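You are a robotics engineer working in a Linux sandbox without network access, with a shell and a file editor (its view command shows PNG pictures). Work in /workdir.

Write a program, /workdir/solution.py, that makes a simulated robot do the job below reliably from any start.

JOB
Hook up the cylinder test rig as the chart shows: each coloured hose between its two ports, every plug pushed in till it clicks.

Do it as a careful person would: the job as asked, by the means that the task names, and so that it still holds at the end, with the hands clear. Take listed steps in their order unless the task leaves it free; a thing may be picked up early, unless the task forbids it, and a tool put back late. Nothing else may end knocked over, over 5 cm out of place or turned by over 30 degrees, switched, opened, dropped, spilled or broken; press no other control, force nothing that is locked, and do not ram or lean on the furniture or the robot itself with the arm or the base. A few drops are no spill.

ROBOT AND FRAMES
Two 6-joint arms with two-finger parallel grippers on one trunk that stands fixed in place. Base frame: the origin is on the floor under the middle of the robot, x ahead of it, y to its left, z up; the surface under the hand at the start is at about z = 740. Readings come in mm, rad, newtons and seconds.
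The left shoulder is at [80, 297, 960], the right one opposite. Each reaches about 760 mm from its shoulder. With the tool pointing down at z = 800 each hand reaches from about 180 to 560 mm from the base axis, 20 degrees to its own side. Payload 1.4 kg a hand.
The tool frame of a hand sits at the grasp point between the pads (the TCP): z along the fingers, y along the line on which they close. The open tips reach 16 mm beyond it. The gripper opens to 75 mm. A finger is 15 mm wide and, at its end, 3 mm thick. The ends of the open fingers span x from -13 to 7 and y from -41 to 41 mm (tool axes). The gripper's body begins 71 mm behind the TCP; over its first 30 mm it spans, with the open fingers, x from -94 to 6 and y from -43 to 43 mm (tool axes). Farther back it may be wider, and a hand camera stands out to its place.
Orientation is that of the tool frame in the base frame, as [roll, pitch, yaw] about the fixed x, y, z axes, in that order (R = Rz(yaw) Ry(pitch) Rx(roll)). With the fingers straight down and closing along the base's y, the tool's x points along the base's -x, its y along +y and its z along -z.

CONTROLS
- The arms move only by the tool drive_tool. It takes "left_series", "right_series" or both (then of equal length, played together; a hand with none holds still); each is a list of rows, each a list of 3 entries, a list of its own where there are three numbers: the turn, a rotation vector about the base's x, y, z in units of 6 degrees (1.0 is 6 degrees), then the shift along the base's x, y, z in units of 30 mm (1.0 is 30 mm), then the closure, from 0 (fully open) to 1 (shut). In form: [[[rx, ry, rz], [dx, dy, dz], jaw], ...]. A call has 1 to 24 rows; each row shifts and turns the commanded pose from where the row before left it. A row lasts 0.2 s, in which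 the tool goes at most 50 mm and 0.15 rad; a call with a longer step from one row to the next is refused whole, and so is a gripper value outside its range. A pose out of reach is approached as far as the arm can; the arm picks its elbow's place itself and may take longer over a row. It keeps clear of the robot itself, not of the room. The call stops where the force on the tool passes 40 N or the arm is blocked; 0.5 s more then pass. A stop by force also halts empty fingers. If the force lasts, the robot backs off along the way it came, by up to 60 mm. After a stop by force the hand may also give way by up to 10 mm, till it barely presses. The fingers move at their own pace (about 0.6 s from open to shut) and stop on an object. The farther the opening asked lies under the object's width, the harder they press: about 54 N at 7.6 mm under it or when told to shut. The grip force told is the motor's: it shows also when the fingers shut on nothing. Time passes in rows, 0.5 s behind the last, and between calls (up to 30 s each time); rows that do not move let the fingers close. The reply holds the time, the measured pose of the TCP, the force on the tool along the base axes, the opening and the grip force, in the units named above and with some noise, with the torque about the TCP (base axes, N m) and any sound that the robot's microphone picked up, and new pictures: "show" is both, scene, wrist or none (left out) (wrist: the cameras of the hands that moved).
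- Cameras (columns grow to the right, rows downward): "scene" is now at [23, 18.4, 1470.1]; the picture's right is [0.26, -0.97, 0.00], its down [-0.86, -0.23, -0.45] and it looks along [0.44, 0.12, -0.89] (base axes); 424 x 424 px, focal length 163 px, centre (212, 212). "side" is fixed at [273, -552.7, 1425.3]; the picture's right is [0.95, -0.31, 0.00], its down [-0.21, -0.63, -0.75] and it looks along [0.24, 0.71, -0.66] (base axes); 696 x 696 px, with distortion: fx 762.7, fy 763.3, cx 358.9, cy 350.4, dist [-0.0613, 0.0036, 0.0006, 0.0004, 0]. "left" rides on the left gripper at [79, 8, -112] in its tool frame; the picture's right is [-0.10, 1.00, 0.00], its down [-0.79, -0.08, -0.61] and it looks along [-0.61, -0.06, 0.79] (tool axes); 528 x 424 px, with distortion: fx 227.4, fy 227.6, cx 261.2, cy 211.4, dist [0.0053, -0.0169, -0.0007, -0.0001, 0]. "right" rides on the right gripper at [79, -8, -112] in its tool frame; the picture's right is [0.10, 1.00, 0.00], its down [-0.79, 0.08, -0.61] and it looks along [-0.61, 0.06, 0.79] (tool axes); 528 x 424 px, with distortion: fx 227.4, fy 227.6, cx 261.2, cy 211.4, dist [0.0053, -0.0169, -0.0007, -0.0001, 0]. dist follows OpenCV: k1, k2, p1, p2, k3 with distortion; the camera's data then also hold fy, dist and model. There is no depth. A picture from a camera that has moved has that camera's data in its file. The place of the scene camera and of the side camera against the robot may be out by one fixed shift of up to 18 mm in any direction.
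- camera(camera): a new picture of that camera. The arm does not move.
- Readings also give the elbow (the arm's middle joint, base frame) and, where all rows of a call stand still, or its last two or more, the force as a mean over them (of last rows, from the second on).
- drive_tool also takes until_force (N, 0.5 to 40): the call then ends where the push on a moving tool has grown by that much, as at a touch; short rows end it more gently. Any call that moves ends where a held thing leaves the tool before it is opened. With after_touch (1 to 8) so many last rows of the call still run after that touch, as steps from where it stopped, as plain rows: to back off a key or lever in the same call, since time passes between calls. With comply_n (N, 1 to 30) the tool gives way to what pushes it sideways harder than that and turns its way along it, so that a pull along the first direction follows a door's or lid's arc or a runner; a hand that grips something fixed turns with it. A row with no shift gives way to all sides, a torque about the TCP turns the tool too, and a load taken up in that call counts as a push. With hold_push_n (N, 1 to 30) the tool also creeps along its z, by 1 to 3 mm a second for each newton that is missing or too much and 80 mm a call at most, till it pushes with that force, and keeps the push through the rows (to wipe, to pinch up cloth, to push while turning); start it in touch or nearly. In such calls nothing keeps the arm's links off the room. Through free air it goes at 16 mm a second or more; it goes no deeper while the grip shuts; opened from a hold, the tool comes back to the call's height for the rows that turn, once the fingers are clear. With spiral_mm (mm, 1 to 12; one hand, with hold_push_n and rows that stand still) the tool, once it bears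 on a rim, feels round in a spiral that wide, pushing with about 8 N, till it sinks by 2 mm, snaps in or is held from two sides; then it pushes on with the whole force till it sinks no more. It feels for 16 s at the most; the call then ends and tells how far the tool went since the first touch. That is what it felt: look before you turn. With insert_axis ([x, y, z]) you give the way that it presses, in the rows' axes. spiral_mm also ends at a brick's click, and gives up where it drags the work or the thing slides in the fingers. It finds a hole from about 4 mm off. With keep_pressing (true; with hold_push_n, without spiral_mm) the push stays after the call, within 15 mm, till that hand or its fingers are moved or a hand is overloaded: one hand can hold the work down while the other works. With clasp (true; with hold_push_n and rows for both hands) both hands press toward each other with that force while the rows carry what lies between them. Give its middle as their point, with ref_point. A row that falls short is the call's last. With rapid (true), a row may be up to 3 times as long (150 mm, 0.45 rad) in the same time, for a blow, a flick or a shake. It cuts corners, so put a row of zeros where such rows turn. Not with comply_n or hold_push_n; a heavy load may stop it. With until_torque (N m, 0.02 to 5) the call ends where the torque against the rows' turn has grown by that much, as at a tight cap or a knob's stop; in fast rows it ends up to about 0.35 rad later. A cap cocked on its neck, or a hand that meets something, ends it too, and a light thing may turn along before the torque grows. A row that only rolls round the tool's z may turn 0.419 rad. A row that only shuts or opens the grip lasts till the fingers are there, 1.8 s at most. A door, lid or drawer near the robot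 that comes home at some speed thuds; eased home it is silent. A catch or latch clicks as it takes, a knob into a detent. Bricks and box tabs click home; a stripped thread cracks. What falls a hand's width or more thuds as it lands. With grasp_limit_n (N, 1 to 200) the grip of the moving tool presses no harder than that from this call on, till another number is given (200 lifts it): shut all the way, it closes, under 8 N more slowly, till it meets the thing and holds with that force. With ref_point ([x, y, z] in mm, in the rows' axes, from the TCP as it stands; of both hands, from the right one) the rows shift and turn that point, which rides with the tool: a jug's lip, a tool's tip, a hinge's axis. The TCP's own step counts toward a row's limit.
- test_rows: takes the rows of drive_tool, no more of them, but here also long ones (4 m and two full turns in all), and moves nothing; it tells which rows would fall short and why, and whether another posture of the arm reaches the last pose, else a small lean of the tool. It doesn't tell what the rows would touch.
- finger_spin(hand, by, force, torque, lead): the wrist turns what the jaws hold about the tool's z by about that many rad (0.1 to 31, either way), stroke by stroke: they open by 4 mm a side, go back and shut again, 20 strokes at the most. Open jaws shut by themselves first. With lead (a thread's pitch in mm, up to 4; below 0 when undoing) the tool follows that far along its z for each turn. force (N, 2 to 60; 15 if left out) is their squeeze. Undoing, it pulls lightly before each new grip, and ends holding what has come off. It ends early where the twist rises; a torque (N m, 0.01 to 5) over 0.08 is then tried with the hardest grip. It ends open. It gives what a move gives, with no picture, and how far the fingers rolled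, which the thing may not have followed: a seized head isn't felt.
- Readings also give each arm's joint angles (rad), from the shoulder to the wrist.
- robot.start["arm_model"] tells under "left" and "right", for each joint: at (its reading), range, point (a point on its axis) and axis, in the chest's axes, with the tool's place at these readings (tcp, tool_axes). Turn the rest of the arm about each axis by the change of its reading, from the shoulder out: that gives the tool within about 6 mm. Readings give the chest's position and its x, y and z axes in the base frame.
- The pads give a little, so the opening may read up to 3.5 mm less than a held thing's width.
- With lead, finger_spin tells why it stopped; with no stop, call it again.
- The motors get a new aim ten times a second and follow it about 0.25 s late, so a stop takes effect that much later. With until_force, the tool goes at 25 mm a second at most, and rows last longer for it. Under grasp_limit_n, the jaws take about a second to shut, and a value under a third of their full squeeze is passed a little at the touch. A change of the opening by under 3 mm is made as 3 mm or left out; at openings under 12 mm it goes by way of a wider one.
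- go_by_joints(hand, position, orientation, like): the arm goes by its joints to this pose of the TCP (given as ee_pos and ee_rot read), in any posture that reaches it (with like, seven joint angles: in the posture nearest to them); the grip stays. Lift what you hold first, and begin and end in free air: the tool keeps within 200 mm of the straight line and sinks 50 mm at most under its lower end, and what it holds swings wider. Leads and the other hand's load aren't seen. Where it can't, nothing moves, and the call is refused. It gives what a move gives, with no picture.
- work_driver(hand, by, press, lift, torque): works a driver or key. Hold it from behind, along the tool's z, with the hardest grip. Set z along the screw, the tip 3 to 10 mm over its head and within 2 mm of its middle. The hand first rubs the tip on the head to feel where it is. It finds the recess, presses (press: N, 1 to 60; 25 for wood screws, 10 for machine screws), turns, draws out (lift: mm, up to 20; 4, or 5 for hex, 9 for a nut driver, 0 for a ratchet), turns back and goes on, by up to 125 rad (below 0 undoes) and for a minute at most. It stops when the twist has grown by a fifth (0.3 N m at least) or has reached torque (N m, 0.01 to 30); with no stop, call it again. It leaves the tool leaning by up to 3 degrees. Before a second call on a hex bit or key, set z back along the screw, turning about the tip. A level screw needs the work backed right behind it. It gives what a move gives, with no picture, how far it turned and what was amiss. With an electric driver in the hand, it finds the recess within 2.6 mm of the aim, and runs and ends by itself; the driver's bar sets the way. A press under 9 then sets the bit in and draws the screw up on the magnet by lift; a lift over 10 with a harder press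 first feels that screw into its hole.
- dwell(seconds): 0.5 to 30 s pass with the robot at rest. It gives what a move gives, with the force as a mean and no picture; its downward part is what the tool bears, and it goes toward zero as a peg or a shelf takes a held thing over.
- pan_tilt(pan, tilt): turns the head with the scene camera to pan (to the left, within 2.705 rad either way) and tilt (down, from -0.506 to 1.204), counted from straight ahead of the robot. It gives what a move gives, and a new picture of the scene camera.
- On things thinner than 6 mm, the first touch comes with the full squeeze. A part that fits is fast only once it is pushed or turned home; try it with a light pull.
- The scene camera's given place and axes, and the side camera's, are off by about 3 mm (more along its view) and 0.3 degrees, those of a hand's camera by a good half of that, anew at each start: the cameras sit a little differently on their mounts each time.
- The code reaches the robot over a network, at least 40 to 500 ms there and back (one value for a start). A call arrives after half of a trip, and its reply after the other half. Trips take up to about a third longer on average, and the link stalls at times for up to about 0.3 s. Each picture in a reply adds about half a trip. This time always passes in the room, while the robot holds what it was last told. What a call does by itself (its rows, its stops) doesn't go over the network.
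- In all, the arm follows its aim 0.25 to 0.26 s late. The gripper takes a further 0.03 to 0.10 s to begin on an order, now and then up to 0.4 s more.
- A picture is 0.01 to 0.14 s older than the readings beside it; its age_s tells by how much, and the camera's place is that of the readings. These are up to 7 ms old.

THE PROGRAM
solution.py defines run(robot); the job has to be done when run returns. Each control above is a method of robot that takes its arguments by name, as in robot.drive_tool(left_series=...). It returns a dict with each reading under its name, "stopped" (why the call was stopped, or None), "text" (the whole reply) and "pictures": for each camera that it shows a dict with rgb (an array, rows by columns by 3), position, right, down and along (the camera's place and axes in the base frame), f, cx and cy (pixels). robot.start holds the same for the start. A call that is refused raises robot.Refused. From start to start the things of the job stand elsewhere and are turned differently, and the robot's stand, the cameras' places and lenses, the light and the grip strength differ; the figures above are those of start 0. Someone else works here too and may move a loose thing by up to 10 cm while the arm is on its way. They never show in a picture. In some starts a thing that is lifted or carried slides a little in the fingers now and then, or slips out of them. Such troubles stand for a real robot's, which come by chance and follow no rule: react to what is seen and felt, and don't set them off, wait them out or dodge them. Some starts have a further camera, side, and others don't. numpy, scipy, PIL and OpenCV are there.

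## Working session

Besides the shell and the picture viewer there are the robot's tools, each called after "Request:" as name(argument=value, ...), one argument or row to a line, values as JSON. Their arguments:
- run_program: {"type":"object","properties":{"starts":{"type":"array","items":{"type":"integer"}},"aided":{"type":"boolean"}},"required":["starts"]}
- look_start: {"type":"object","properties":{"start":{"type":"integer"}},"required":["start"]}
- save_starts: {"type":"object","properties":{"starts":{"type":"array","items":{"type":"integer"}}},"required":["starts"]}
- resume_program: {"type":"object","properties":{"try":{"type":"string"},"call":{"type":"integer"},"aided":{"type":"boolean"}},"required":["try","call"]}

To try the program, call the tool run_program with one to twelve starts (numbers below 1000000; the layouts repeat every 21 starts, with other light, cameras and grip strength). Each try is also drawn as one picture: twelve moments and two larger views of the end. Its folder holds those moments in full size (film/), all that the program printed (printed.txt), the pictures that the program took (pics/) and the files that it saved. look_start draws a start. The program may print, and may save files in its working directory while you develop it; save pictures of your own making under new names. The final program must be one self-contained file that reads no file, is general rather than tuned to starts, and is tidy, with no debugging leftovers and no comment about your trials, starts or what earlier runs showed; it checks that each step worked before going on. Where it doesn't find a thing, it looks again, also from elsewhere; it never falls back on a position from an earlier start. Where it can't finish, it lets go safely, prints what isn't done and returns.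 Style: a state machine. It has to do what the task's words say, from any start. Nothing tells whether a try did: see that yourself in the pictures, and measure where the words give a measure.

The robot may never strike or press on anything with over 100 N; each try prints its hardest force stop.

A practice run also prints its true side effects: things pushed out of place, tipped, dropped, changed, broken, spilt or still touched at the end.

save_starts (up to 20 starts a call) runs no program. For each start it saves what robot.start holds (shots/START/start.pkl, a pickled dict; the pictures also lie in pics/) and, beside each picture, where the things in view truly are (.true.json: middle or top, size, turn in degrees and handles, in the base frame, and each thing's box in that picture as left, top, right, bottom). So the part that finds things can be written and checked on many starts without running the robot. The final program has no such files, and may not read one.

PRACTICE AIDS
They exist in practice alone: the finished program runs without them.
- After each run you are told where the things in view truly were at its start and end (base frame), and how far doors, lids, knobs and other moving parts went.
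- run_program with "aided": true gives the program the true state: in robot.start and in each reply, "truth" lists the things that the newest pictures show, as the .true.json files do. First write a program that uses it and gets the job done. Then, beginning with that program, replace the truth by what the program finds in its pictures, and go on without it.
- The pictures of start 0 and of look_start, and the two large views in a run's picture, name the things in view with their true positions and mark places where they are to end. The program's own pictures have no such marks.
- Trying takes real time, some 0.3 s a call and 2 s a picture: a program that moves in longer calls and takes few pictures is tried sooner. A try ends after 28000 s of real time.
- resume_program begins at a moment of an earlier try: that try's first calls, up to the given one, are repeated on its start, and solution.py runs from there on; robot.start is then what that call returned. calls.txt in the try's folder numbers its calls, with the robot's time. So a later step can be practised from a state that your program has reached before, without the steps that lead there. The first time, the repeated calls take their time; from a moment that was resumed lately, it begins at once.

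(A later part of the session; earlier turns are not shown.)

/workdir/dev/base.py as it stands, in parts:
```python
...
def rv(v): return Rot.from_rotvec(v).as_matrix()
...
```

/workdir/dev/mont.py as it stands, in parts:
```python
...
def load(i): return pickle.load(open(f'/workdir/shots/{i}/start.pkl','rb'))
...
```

Request:
run_program(
  starts=[0],
)

```text
start 0: the program ran to its end; ended at 41 s after 33 calls; force stops 0; side effects: none; picture: runs/003_start0/film.png
truly, at the start (base frame, mm): red air hose middle [399.0, 262.0, 748.0]; red hose plug middle [338.0, 406.0, 747.0], turned -158.0 degrees; red hose plug middle [454.0, 116.0, 748.0], turned 22.0 degrees; yellow air hose middle [423.0, 89.0, 744.0]; yellow hose plug middle [349.0, 226.0, 747.0], turned -146.0 degrees; yellow hose plug middle [475.0, -57.0, 747.0], turned 15.0 degrees; green air hose middle [248.0, 41.0, 744.0]; green hose plug middle [235.0, 197.0, 747.0], turned -178.0 degrees; green hose plug middle [260.0, -114.0, 747.0], turned 5.0 degrees; blue air hose middle [378.0, 49.0, 746.0]; blue hose plug middle [462.0, 247.0, 748.0], turned -33.0 degrees; blue hose plug middle [368.0, -168.0, 748.0], turned -171.0 degrees; teal mailer right inner wall middle [333.0, 506.0, 741.0], turned to 0.0 degrees (shut 90.0, open 0.0); steel tyre middle [403.0, -270.0, 752.0], turned -90.0 degrees; teal mailer right wall top middle [333.0, 535.0, 741.0], turned to 0.0 degrees (shut 90.0, open 0.0); teal mailer right outer wall middle [333.0, 565.0, 741.0], turned to -0.0 degrees (shut 90.0, open 0.0)
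truly, at the end (base frame, mm): red air hose middle [399.0, 262.0, 748.0]; red hose plug middle [338.0, 406.0, 747.0], turned -158.0 degrees; red hose plug middle [454.0, 116.0, 748.0], turned 22.0 degrees; yellow air hose middle [423.0, 89.0, 744.0]; yellow hose plug middle [349.0, 226.0, 747.0], turned -146.0 degrees; yellow hose plug middle [475.0, -57.0, 747.0], turned 15.0 degrees; green air hose middle [248.0, 41.0, 744.0]; green hose plug middle [235.0, 197.0, 747.0], turned -178.0 degrees; green hose plug middle [260.0, -114.0, 747.0], turned 5.0 degrees; blue air hose middle [378.0, 49.0, 746.0]; blue hose plug middle [462.0, 247.0, 748.0], turned -33.0 degrees; blue hose plug middle [368.0, -168.0, 748.0], turned -171.0 degrees; steel tyre middle [403.0, -270.0, 752.0], turned -90.0 degrees; brass cage middle [448.0, -355.0, 749.0], turned -80.0 degrees; flanged inner race middle [348.0, -350.0, 758.0], turned -90.0 degrees; teal mailer right inner wall middle [333.0, 506.0, 741.0], turned to 0.0 degrees (shut 90.0, open 0.0)
truly, parts that move: teal mailer right inner wall turns from 90 (shut) to 0 (open) degrees: 0 at the start, 0 to 0 on the way, 0 at the end; teal mailer right wall top turns from 90 (shut) to 0 (open) degrees: 0 at the start, 0 to 0 on the way, 0 at the end; teal mailer right outer wall turns from 90 (shut) to 0 (open) degrees: -0 at the start, -0 to -0 on the way, -0 at the end; teal mailer right back ear turns from 90 (shut) to 0 (open) degrees: 0 at the start, 0 to 0 on the way, 0 at the end
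.97 -0.47 -1.46] F [-1.7  1.3  0.1] t 9.4 None
left cmd [430. 100. 820.] err [-5.7  4.3 -1.5] [0.42 0.9  0.74] F [-2.9  1.2  0.2] t 10.7 None
left cmd [430. 200. 820.] err [-5.2  3.4 -3.2] [0.27 0.78 1.45] F [ 1.9 -1.  -1.8] t 12.2 None
left cmd [430. 300. 820.] err [-2.6  0.5 -4. ] [-0.04  0.61  1.56] F [ 2.1 -0.4 -0.6] t 13.6 None
left cmd [430. 300. 820.] err [-2.3  0.1 -3.8] [-0.28  0.61  0.62] F [ 1.  -0.4 -0.5] t 14.7 None
left cmd [430. 300. 820.] err [-2.3  0.1 -3.8] [-0.28  0.61  0.62] F [ 1.  -0.3 -1. ] t 15.7 None
left cmd [430. 301. 820.] err [-2.3  0.  -3.7] [-0.28  0.49  0.68] F [ 2.2 -1.1 -1.1] t 16.7 None
left cmd [430. 302. 820.] err [-1.8 -0.1 -3.4] [-0.28  0.49  0.51] F [-0.6 -0.2 -1.4] t 17.6 None
left cmd [430. 303. 820.] err [-1.4 -0.5 -2.3] [-0.28  0.38  0.56] F [ 0.9 -1.1 -1.4] t 18.6 None
left cmd [430. 304. 820.] err [-1.3 -0.6 -2.5] [-0.28  0.38  0.56] F [ 0.5 -0.3 -0.6] t 19.6 None
left cmd [430. 304. 821.] err [-0.8 -0.2 -2.8] [-0.28  0.2   0.56] F [ 0.7 -0.4 -2.7] t 20.5 None
left cmd [430. 304. 822.] err [ 0.4  0.5 -3. ] [-0.23 -0.02  0.59] F [ 0.1 -0.8 -1. ] t 21.5 None
left cmd [430. 304. 823.] err [ 0.8  0.5 -2. ] [-0.28 -0.14  0.5 ] F [ 0.5 -0.9 -2.2] t 22.5 None
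left cmd [430. 304. 824.] err [ 0.8  0.5 -2.6] [-0.28 -0.14  0.5 ] F [-0.5 -0.1 -2.1] t 23.5 None
left cmd [431. 304. 824.] err [ 1.6  0.2 -0.9] [-0.28 -0.31  0.45] F [ 0.7 -0.7 -1.4] t 24.5 None
left cmd [432. 304. 824.] err [ 0.8  0.5 -0.7] [-0.28 -0.31  0.56] F [-0.1 -1.  -1.2] t 25.4 None
left cmd [433. 304. 824.] err [1.2 0.  0.3] [-0.27 -0.43  0.45] F [-1.2  0.1 -1.1] t 26.4 None
left cmd [434. 304. 824.] err [0.9 0.4 0.5] [-0.27 -0.48  0.56] F [-3.5 -1.   0.3] t 27.4 None
left cmd [430. 330. 820.] err [1.4 1.5 0.3] [ 0.33 -0.28  1.28] F [-2.7 -0.8  0.8] t 29.3 None
left cmd [400. 330. 950.] err [ 6.2 -1.   2.2] [ 0.   -1.51 -1.91] F [-0.4  0.3 -0.7] t 31.1 None
right cmd [ 400. -100.  880.] err [-10.   -5.1  -1.4] [-0.36  2.38  1.23] F [-0.2  0.   0.7] t 33.0 None
right cmd [400.   0. 880.] err [1.3 1.4 1.2] [ 1.32 -0.3   1.43] F [-1.7 -2.9  0.3] t 34.5 None
right cmd [430.  50. 820.] err [-2.1 -2.7  0.5] [0.03 0.72 0.62] F [-1.5 -2.7  0.2] t 36.0 None
right cmd [430. -50. 820.] err [-4.9 -5.7 -3.5] [-1.07  0.78 -1.22] F [ 2.2  1.  -1.2] t 37.5 None
right cmd [ 430. -120.  820.] err [-5.6 -3.4  0.4] [-0.77  0.79 -1.33] F [ 2.   2.3 -0.3] t 38.8 None
right cmd [ 430. -120.  820.] err [-0.7 -1.6 -1.5] [-0.34  0.24 -1.76] F [-2.  -0.5 -0.3] t 40.7 None
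taken
```

```bash
cd /workdir; ls runs/003_start0 runs/003_start0/pics | head -70; head -c 2500 runs/003_start0/printed.txt; head -5 runs/003_start0/calls.txt | cut -c1-300
```

```text
runs/003_start0:
calls.txt
film
film.png
log.pkl
pics
printed.txt
solution.py

runs/003_start0/pics:
000_left.json
000_left.png
000_right.json
000_right.png
000_scene.json
000_scene.png
000_side.json
000_side.png
005_left.json
005_left.png
007_left.json
007_left.png
008_left.json
008_left.png
009_left.json
009_left.png
010_left.json
010_left.png
012_left.json
012_left.png
029_left.json
029_left.png
031_left.json
031_left.png
032_right.json
032_right.png
033_right.json
033_right.png
035_right.json
035_right.png
036_right.json
036_right.png
037_right.json
037_right.png
038_right.json
038_right.png
040_side.json
040_side.png
right cmd [ 300. -200.  980.] err [-3.1 -0.1 -1.6] [-0.2   0.8  -1.46] F [3.2 1.1 0.5] t 1.7 None
time_s: 1.7
left_ee_pos: [298.6, 262.6, 1033.5]
left_ee_rot: [3.136, 0.014, 3.133]
left_wrist_force: [-0.5, 0.3, 0.4]
left_ft_torque: [-0.02, 0.03, 0.01]
left_width: 74.9
left_grip_force: 0.1
left_joint angles: [0.136, 0.058, 0.0, 1.55, 1.52, 1.578, 0.127]
left_elbow: [95.0, 295.0, 1223.9]
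right_ee_pos: [296.9, -200.1, 978.4]
right_ee_rot: [-3.138, -0.014, 3.116]
right_wrist_force: [3.2, 1.1, 0.5]
right_ft_torque: [0.06, 0.02, -0.03]
right_width: 74.9
right_grip_force: 0.1
right_joint angles: [0.337, 0.112, 0.0, 1.717, 1.328, 1.569, 0.363]
right_elbow: [106.0, -284.1, 1222.0]
right joints allow a turn about the tool's z of: [1.745, -2.443]
chest position: [-0.0, 0.1, 960.0]
chest axes: [[1.0, 0.0, 0.0], [0.0, 1.0, 0.0], [0.0, 0.0, 1.0]]
head pan, tilt: [0.26, 1.1]
{'stopped': <class 'NoneType'>, 'text': <class 'str'>, 'time_s': <class 'float'>, 'left_ee_pos': <class 'list'>, 'left_ee_rot': <class 'list'>, 'left_wrist_force': <class 'list'>, 'left_ft_torque': <class 'list'>, 'left_width': <class 'float'>, 'left_grip_force': <class 'float'>, 'left_joint angles': <class 'list'>, 'left_elbow': <class 'list'>, 'right_ee_pos': <class 'list'>, 'right_ee_rot': <class 'list'>, 'right_wrist_force': <class 'list'>, 'right_ft_torque': <class 'list'>, 'right_width': <class 'float'>, 'right_grip_force': <class 'float'>, 'right_joint angles': <class 'list'>, 'right_elbow': <class 'list'>, "right joints allow a turn about the tool's z of": <class 'list'>, 'chest position': <class 'list'>, 'chest axes': <class 'list'>, 'head pan, tilt': <class 'list'>, 'pictures': <class 'dict'>}
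right cmd [ 300. -200.  980.] err [-1.6 -1.2 -1.9] [-0.09  0.52 -0.49] F [3.4 1.1 0.3] t 2.7 None
right cmd [ 300. -200.  980.] err [-1.6 -1.2 -2. ] [-0.09  0.52 -0.49] F [2.1 1.  1.2] t 3.7 None
right cmd [ 300. -200.  980.] err [-1.6 -1.2 -2. ] [-0.09  0.52 -0.49] F [2.4 1.6 0.6] t 4.6 None
left cmd [400. 300. 880.] err [-14.1   1.8  -1.7] [-0.1   3.01  0.85] F [ 0.6 -0.2  0.9] t 6.4 None
left cmd [400. 200. 880.] err [ 0.2 -1.3 -0.4] [-0.63 -0.53 -1.66] F [-3.   1.1  0. ] t 7.9 None
left cmd [400. 100. 880.] err [-0.4 -0.8  0.5] [-0.97 -0.47 -1.46] F [-1.7  1.3  0.1] t 9.4 None
left cmd [430. 100. 820.] err [-5.7  4.3 -1.5] [0.42 0.9  0.74] F [-2.9  1.2  0.2] t 10.7 None
left cmd [430. 200. 820.] err [-5.2  3.4 -3.2] [0.27 0.78 1.45] F [ 1.9 -1.  -1.8] t 12.2 None
left cmd [430. 300. 820.] err [-2.1 1.7 s drive_tool
2 2.7 s drive_tool
3 3.7 s drive_tool
4 4.6 s drive_tool
5 6.4 s drive_tool
```

```bash
cd /workdir; cat > dev/m.py <<'E'
#!/usr/bin/env python3
# usage: m.py out cols scale [crop x0,y0,x1,y1|-] files...
import sys,cv2,numpy as np,os
out,cols,sc,crop=sys.argv[1],int(sys.argv[2]),float(sys.argv[3]),sys.argv[4]
ims=[]
for f in sys.argv[5:]:
    im=cv2.imread(f)
    if crop!='-':
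        x0,y0,x1,y1=map(int,crop.split(',')); im=im[y0:y1,x0:x1]
    if 'left' in f or 'right' in f: im=im[::-1,::-1].copy()
    im=cv2.resize(im,None,fx=sc,fy=sc,interpolation=cv2.INTER_CUBIC if sc>1 else cv2.INTER_AREA)
    cv2.putText(im,os.path.basename(f)[:-4],(4,16),0,0.55,(0,255,255),2)
    ims.append(im)
h=max(i.shape[0] for i in ims); w=max(i.shape[1] for i in ims)
ims=[cv2.copyMakeBorder(i,0,h-i.shape[0],0,w-i.shape[1],0) for i in ims]
while len(ims)%cols: ims.append(np.zeros_like(ims[0]))
cv2.imwrite(out,np.vstack([np.hstack(ims[i:i+cols]) for i in range(0,len(ims),cols)]))
E
chmod +x dev/m.py; cd runs/003_start0/pics; ../../../dev/m.py /workdir/dev/v.png 2 1.6 - 007_left.png 010_left.png 012_left.png 036_right.png
```

```text
(no output)
```

View /workdir/dev/v.png

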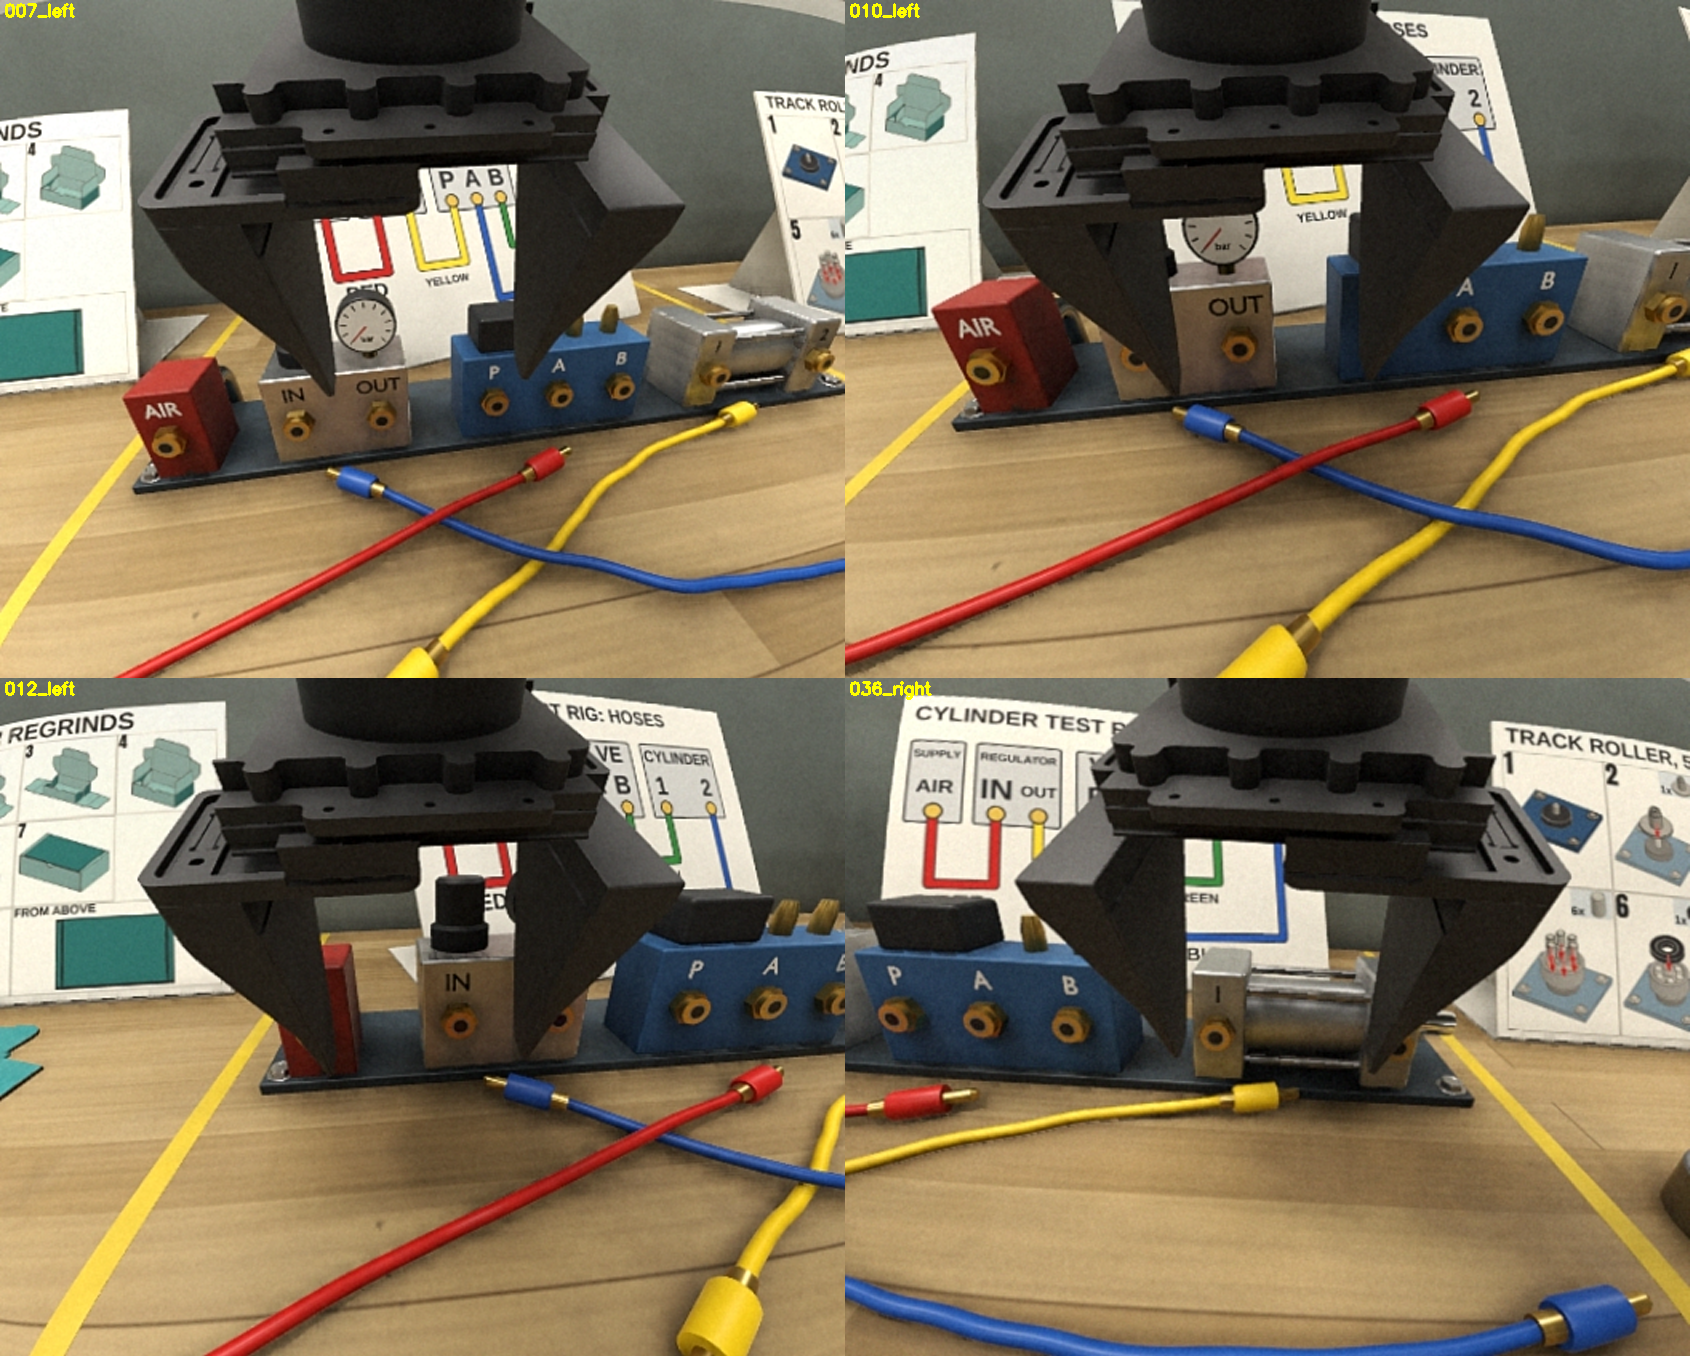

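```bash
cd /workdir; cd runs/003_start0/pics; ../../../dev/m.py /workdir/dev/v.png 1 4 60,130,528,250 010_left.png 036_right.png 008_left.png
```

```text
(no output)
```

View /workdir/dev/v.png

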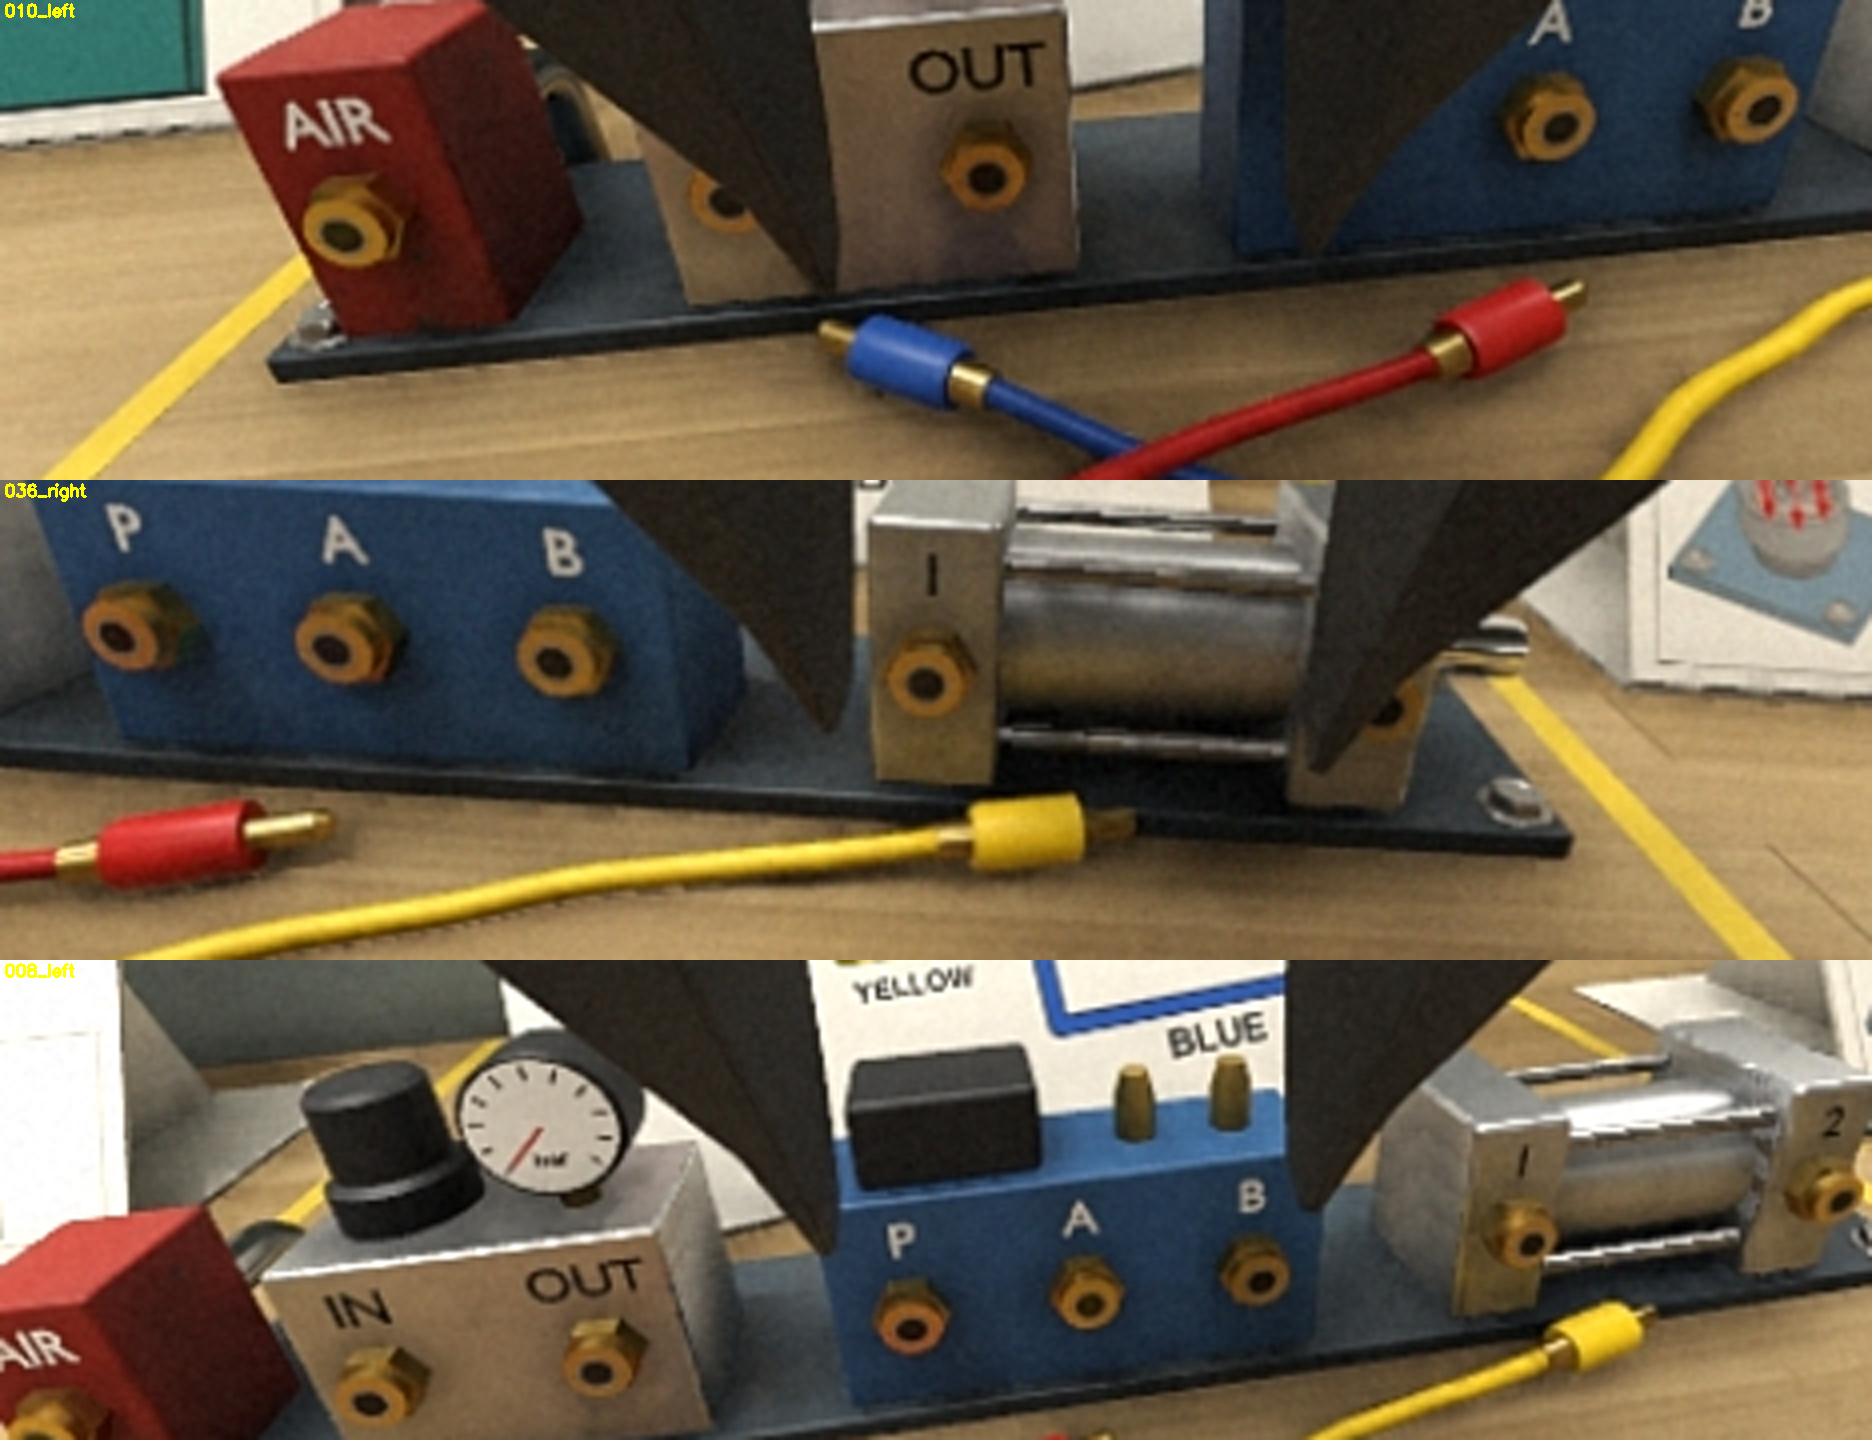

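```bash
cd /workdir; ./dev/m.py dev/v.png 1 3 130,280,696,560 shots/21/pics/000_side.png; ./dev/m.py dev/v2.png 1 3 250,270,696,610 shots/22/pics/000_side.png; python3 -c "
import cv2,numpy as np
a=cv2.imread('dev/v.png');b=cv2.imread('dev/v2.png')
b=cv2.copyMakeBorder(b,0,0,0,a.shape[1]-b.shape[1],0)
cv2.imwrite('dev/v.png',np.vstack([a,b]));print(a.shape,b.shape)"
```

```text
(840, 1698, 3) (1020, 1698, 3)
```

View /workdir/dev/v.png

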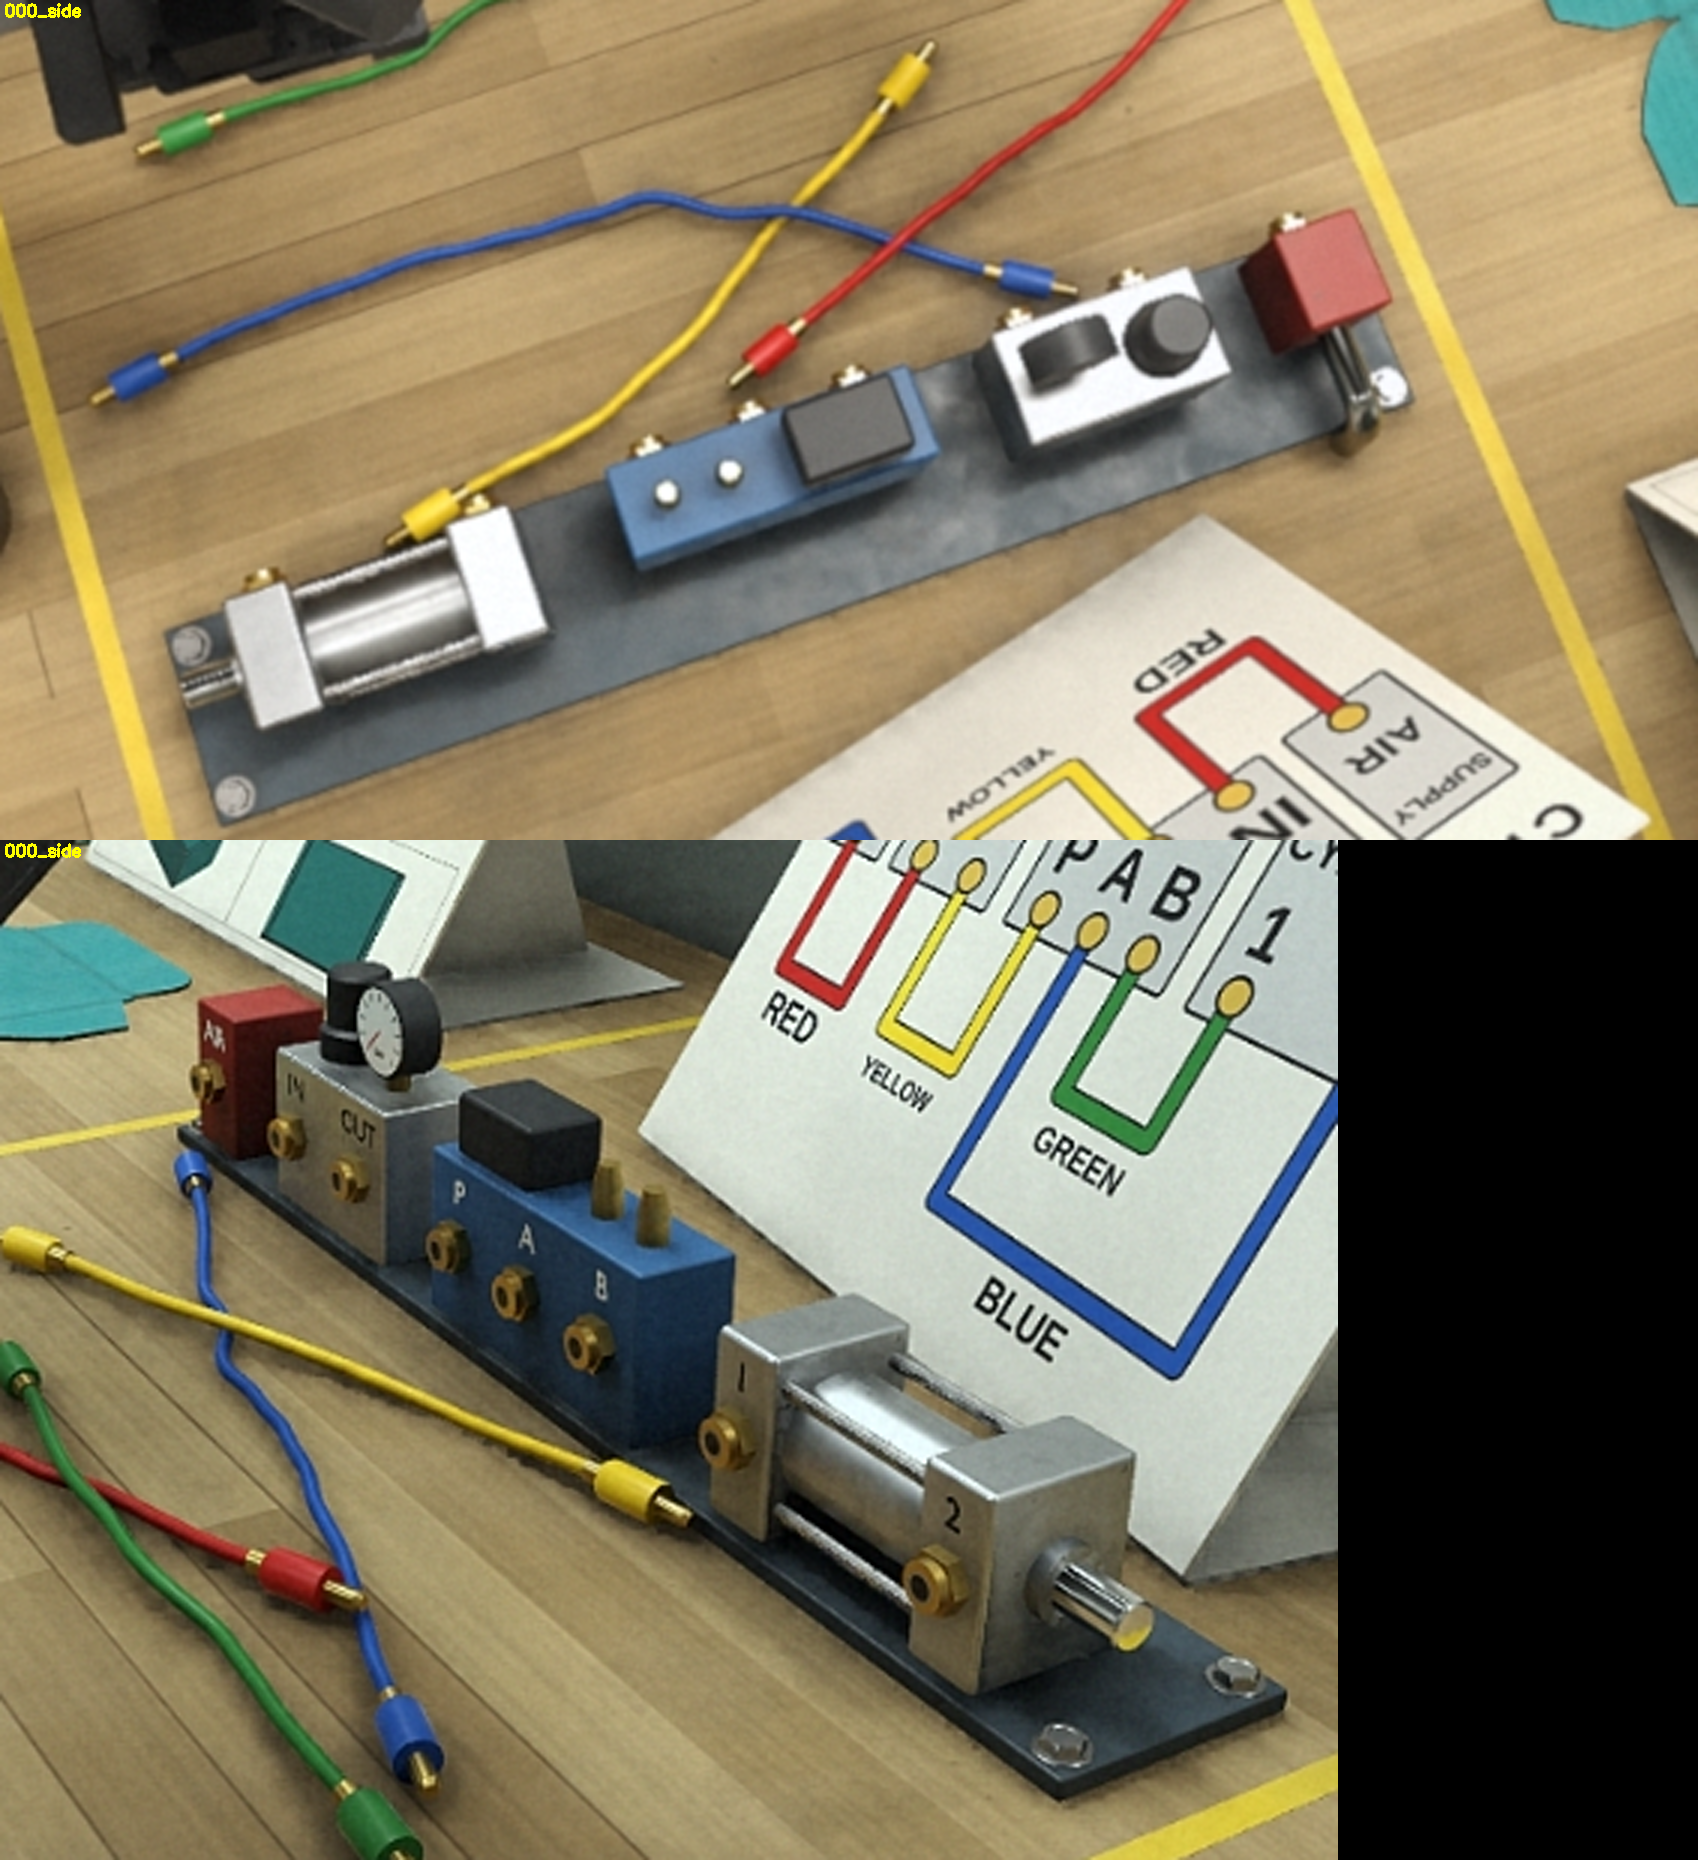

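```bash
cd /workdir; cat > dev/cam.py <<'E'

class Cam:
    """pinhole camera with radial distortion; R columns: right, down, along"""
    def __init__(s,d):
        R=np.array([d['right'],d['down'],d['along']],float).T
        u,_,vt=np.linalg.svd(R); s.R=u@vt; s.c=np.array(d['position'],float)
        s.f=np.array([d['f'],d.get('fy',d['f'])],float); s.pp=np.array([d['cx'],d['cy']],float)
        s.k=np.array(d.get('dist',[0]*5),float)
    def warp(s,x,y):
        k1,k2,p1,p2,k3=s.k; r2=np.minimum(x*x+y*y,3.0); g=1+r2*(k1+r2*(k2+r2*k3))
        return x*g+2*p1*x*y+p2*(r2+2*x*x), y*g+p1*(r2+2*y*y)+2*p2*x*y
    def px(s,Pc):
        z=np.maximum(Pc[...,2],1e-3)
        return np.stack(s.warp(Pc[...,0]/z,Pc[...,1]/z),-1)*s.f+s.pp
    def ray(s,uv):
        t=(np.asarray(uv,float)-s.pp)/s.f; x=t.copy()
        for _ in range(12): x=x+t-np.stack(s.warp(x[...,0],x[...,1]),-1)
        return np.concatenate([x,np.ones_like(x[...,:1])],-1)
    def proj(s,P): return s.px((np.asarray(P,float)-s.c)@s.R)
E
cat dev/base.py dev/cam.py > dev/lib0.py
cat > dev/ba.py <<'E'
from lib0 import *
import json
from scipy.optimize import least_squares
np.set_printoptions(precision=2,suppress=True,linewidth=150)
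P=dict(pl_x0=-2,pl_x1=68,pl_y0=-230,pl_y1=230,pl_z1=6,
 red_y0=180,red_y1=210,red_x1=36,red_z1=62,reg_y0=85,reg_y1=155,reg_x1=40,reg_z1=62,val_y0=-55,val_y1=55,val_x1=36,val_z1=62,
 h1_y0=-110,h1_y1=-90,h1_x1=46,h1_z1=62,h2_y0=-195,h2_y1=-175,h2_x1=46,h2_z1=62,
 AIR=195,IN=140,OUT=100,Pp=36,A=0,B=-36,c1=-100,c2=-185,pz=34,px=-8)
def pt(n,p):
    if n in('AIR','IN','OUT','Pp','A','B','c1','c2'): return [p['px'],p[n],p['pz']]
    b,c=n.split('.')
    x=(p['pl_x0'] if b=='pl' else 0) if c[0]=='f' else p[b+'_x1']
    z=p[b+'_z1'] if c[1]=='t' else (0 if b=='pl' else p['pl_z1'])
    y=p[b+'_y1'] if c[2]=='l' else p[b+'_y0']
    return [x,y,z]
def parse(s): 
    t=s.split(); return [(t[i],float(t[i+1]),float(t[i+2])) for i in range(0,len(t),3)]
def W(s,off): return [(n,527.5-(X+.5)/4,249.5-(Y-off+.5)/4) for n,X,Y in parse(s)]
def S(s,x0,y0,off): return [(n,x0+(X+.5)/3-.5,y0+(Y-off+.5)/3-.5) for n,X,Y in parse(s)]
R='/workdir/runs/003_start0/pics/'
V=[(R+'010_left.json',W('AIR 342 236 OUT 986 177 A 1562 122 B 1763 108 red.ftl 219 75 red.ftr 413 65 red.fbr 506 324 red.fbl 346 336 red.bbr 582 222 pl.ftl 267 358 pl.fbl 277 382 reg.fbl 688 303 reg.fbr 1077 270 reg.ftr 1066 10 val.fbl 1238 256 val.fbr 1776 202',0)),
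(R+'036_right.json',W('Pp 118 636 A 334 648 B 552 661 c1 925 680 val.fbl 123 738 val.fbr 692 768 val.bbr 745 683 h1.ftl 871 521 h1.ftr 1003 525 h1.fbl 875 779 h1.fbr 992 785 h2.fbl 1288 802 h2.fbr 1403 808 pl.ftr 1573 838 pl.fbr 1566 857',480)),
(R+'008_left.json',W('IN 374 1402 OUT 596 1373 Pp 912 1328 A 1091 1304 B 1261 1280 c1 1532 1242 c2 1842 1197 reg.ftl 268 1276 reg.ftr 654 1226 reg.btr 695 1142 reg.fbr 711 1424 val.ftl 841 1205 val.fbl 856 1408 val.fbr 1305 1340 h1.ftl 1473 1131 h1.ftr 1569 1120 h1.fbl 1454 1317 h1.fbr 1533 1308',960)),
('/workdir/shots/21/pics/000_side.json',S('red.ftl 1352 210 red.ftr 1275 235 red.btr 1312 333 red.btl 1391 298 reg.ftl 1189 267 reg.ftr 988 336 reg.btr 1030 446 reg.btl 1229 369 val.ftl 905 364 val.ftr 606 467 val.btr 637 561 val.btl 939 450 h1.ftl 504 505 h1.ftr 448 525 h1.btr 490 652 h1.btl 549 629 h2.ftl 282 582 h2.ftr 224 602 h2.btr 261 728 h2.btl 321 706 pl.ftr 164 632 pl.btr 220 824 pl.btl 1414 402',130,280,0)),
('/workdir/shots/22/pics/000_side.json',S('red.ftl 199 999 red.ftr 233 1022 red.btl 284 986 red.fbr 237 1157 reg.ftl 279 1046 reg.ftr 384 1115 reg.fbr 385 1263 reg.fbl 279 1188 val.ftl 435 1147 val.ftr 637 1277 val.btr 735 1252 val.fbr 626 1449 val.fbl 431 1301 h1.ftl 724 1327 h1.ftr 778 1361 h1.btr 908 1324 h1.btl 851 1294 h1.fbl 710 1507 h1.fbr 764 1540 h2.ftl 929 1459 h2.ftr 996 1499 h2.btr 1135 1452 h2.btl 1069 1416 h2.fbl 909 1642 h2.fbr 974 1694 pl.ftr 1061 1783 pl.btr 1287 1696 pl.ftl 177 1128 pl.fbr 1060 1800 AIR 199 1080 IN 279 1138 OUT 341 1181 Pp 436 1249 A 504 1294 B 577 1346 c1 711 1443 c2 919 1586',250,270,840))]
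cams=[Cam(json.load(open(f))) for f,_ in V]
# plugs in view 21: midpoint between tip end and ferrule end
pl=[((137,152),(222,119),(260,-114,747)),((91,403),(178,356),(368,-168,748)),((386,544),(468,490),(475,-57,747)),((728,384),(806,321),(454,116,748)),((1077,290),(985,269),(462,247,748)),((931,42),(881,112),(349,226,747))]
keys=list(P)
def un(x):
    p=dict(zip(keys,x)); n=len(keys); return p,x[n:n+6].reshape(2,3),x[n+6:].reshape(-1,6)
def res(x):
    p,rig,cs=un(x); r=[p['A']]
    for i,(f,obs) in enumerate(V):
        g=rig[1 if i==4 else 0]; c=cams[i]; Rc=rv(cs[i,3:])@c.R; cc=c.c+cs[i,:3]
        X=np.array([pt(n,p) for n,_,_ in obs])@rv([0,0,g[2]]).T+[g[0],g[1],740]
        r+=list((c.px((X-cc)@Rc)-[o[1:] for o in obs]).ravel())
        r+=list(cs[i,:3]/30)+list(cs[i,3:]/(0.2 if i<3 else 0.02))
        if i==3:
            for a,b,t in pl:
                r+=list(2*(c.px((np.array(t)-cc)@Rc)-(np.array([130,280])+((np.array(a)+b)/2+.5)/3-.5)))
    return np.array(r)
x0=np.r_[[P[k] for k in keys],490,100,0,540,50,0,np.zeros(30)]
o=least_squares(res,x0,x_scale='jac',loss='soft_l1'); p,rig,cs=un(o.x)
print(np.sqrt(np.mean(res(o.x)**2)),{k:round(float(v),1) for k,v in p.items()}); print(rig,np.degrees(rig[:,2])); print(np.c_[cs[:,:3],np.degrees(cs[:,3:])])
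E
cd dev; python3 ba.py
```

```text
0.7460280471494467 {'pl_x0': -5.5, 'pl_x1': 85.6, 'pl_y0': -284.5, 'pl_y1': 297.1, 'pl_z1': 7.2, 'red_y0': 244.1, 'red_y1': 282.0, 'red_x1': 44.5, 'red_z1': 72.4, 'reg_y0': 108.6, 'reg_y1': 201.9, 'reg_x1': 49.4, 'reg_z1': 73.2, 'val_y0': -68.5, 'val_y1': 68.8, 'val_x1': 40.6, 'val_z1': 73.5, 'h1_y0': -141.4, 'h1_y1': -113.7, 'h1_x1': 55.8, 'h1_z1': 73.0, 'h2_y0': -242.1, 'h2_y1': -214.7, 'h2_x1': 55.2, 'h2_z1': 73.6, 'AIR': 262.7, 'IN': 182.0, 'OUT': 128.0, 'Pp': 47.8, 'A': 0.0, 'B': -47.1, 'c1': -127.1, 'c2': -227.4, 'pz': 40.4, 'px': -11.2}
[[489.65  97.46  -0.  ]
 [541.74  42.51   0.  ]] [-0.01  0.04]
[[  2.66   8.89  -5.73   0.5    2.99  -1.06]
 [  2.1    6.19   0.02  -0.19   1.68  -3.74]
 [  3.08  12.64  -7.09   1.81   2.65  -1.88]
 [  8.09   3.37 -13.16  -0.42   0.24  -0.19]
 [  0.01   0.   -11.73  -0.06  -0.06  -0.  ]]
```

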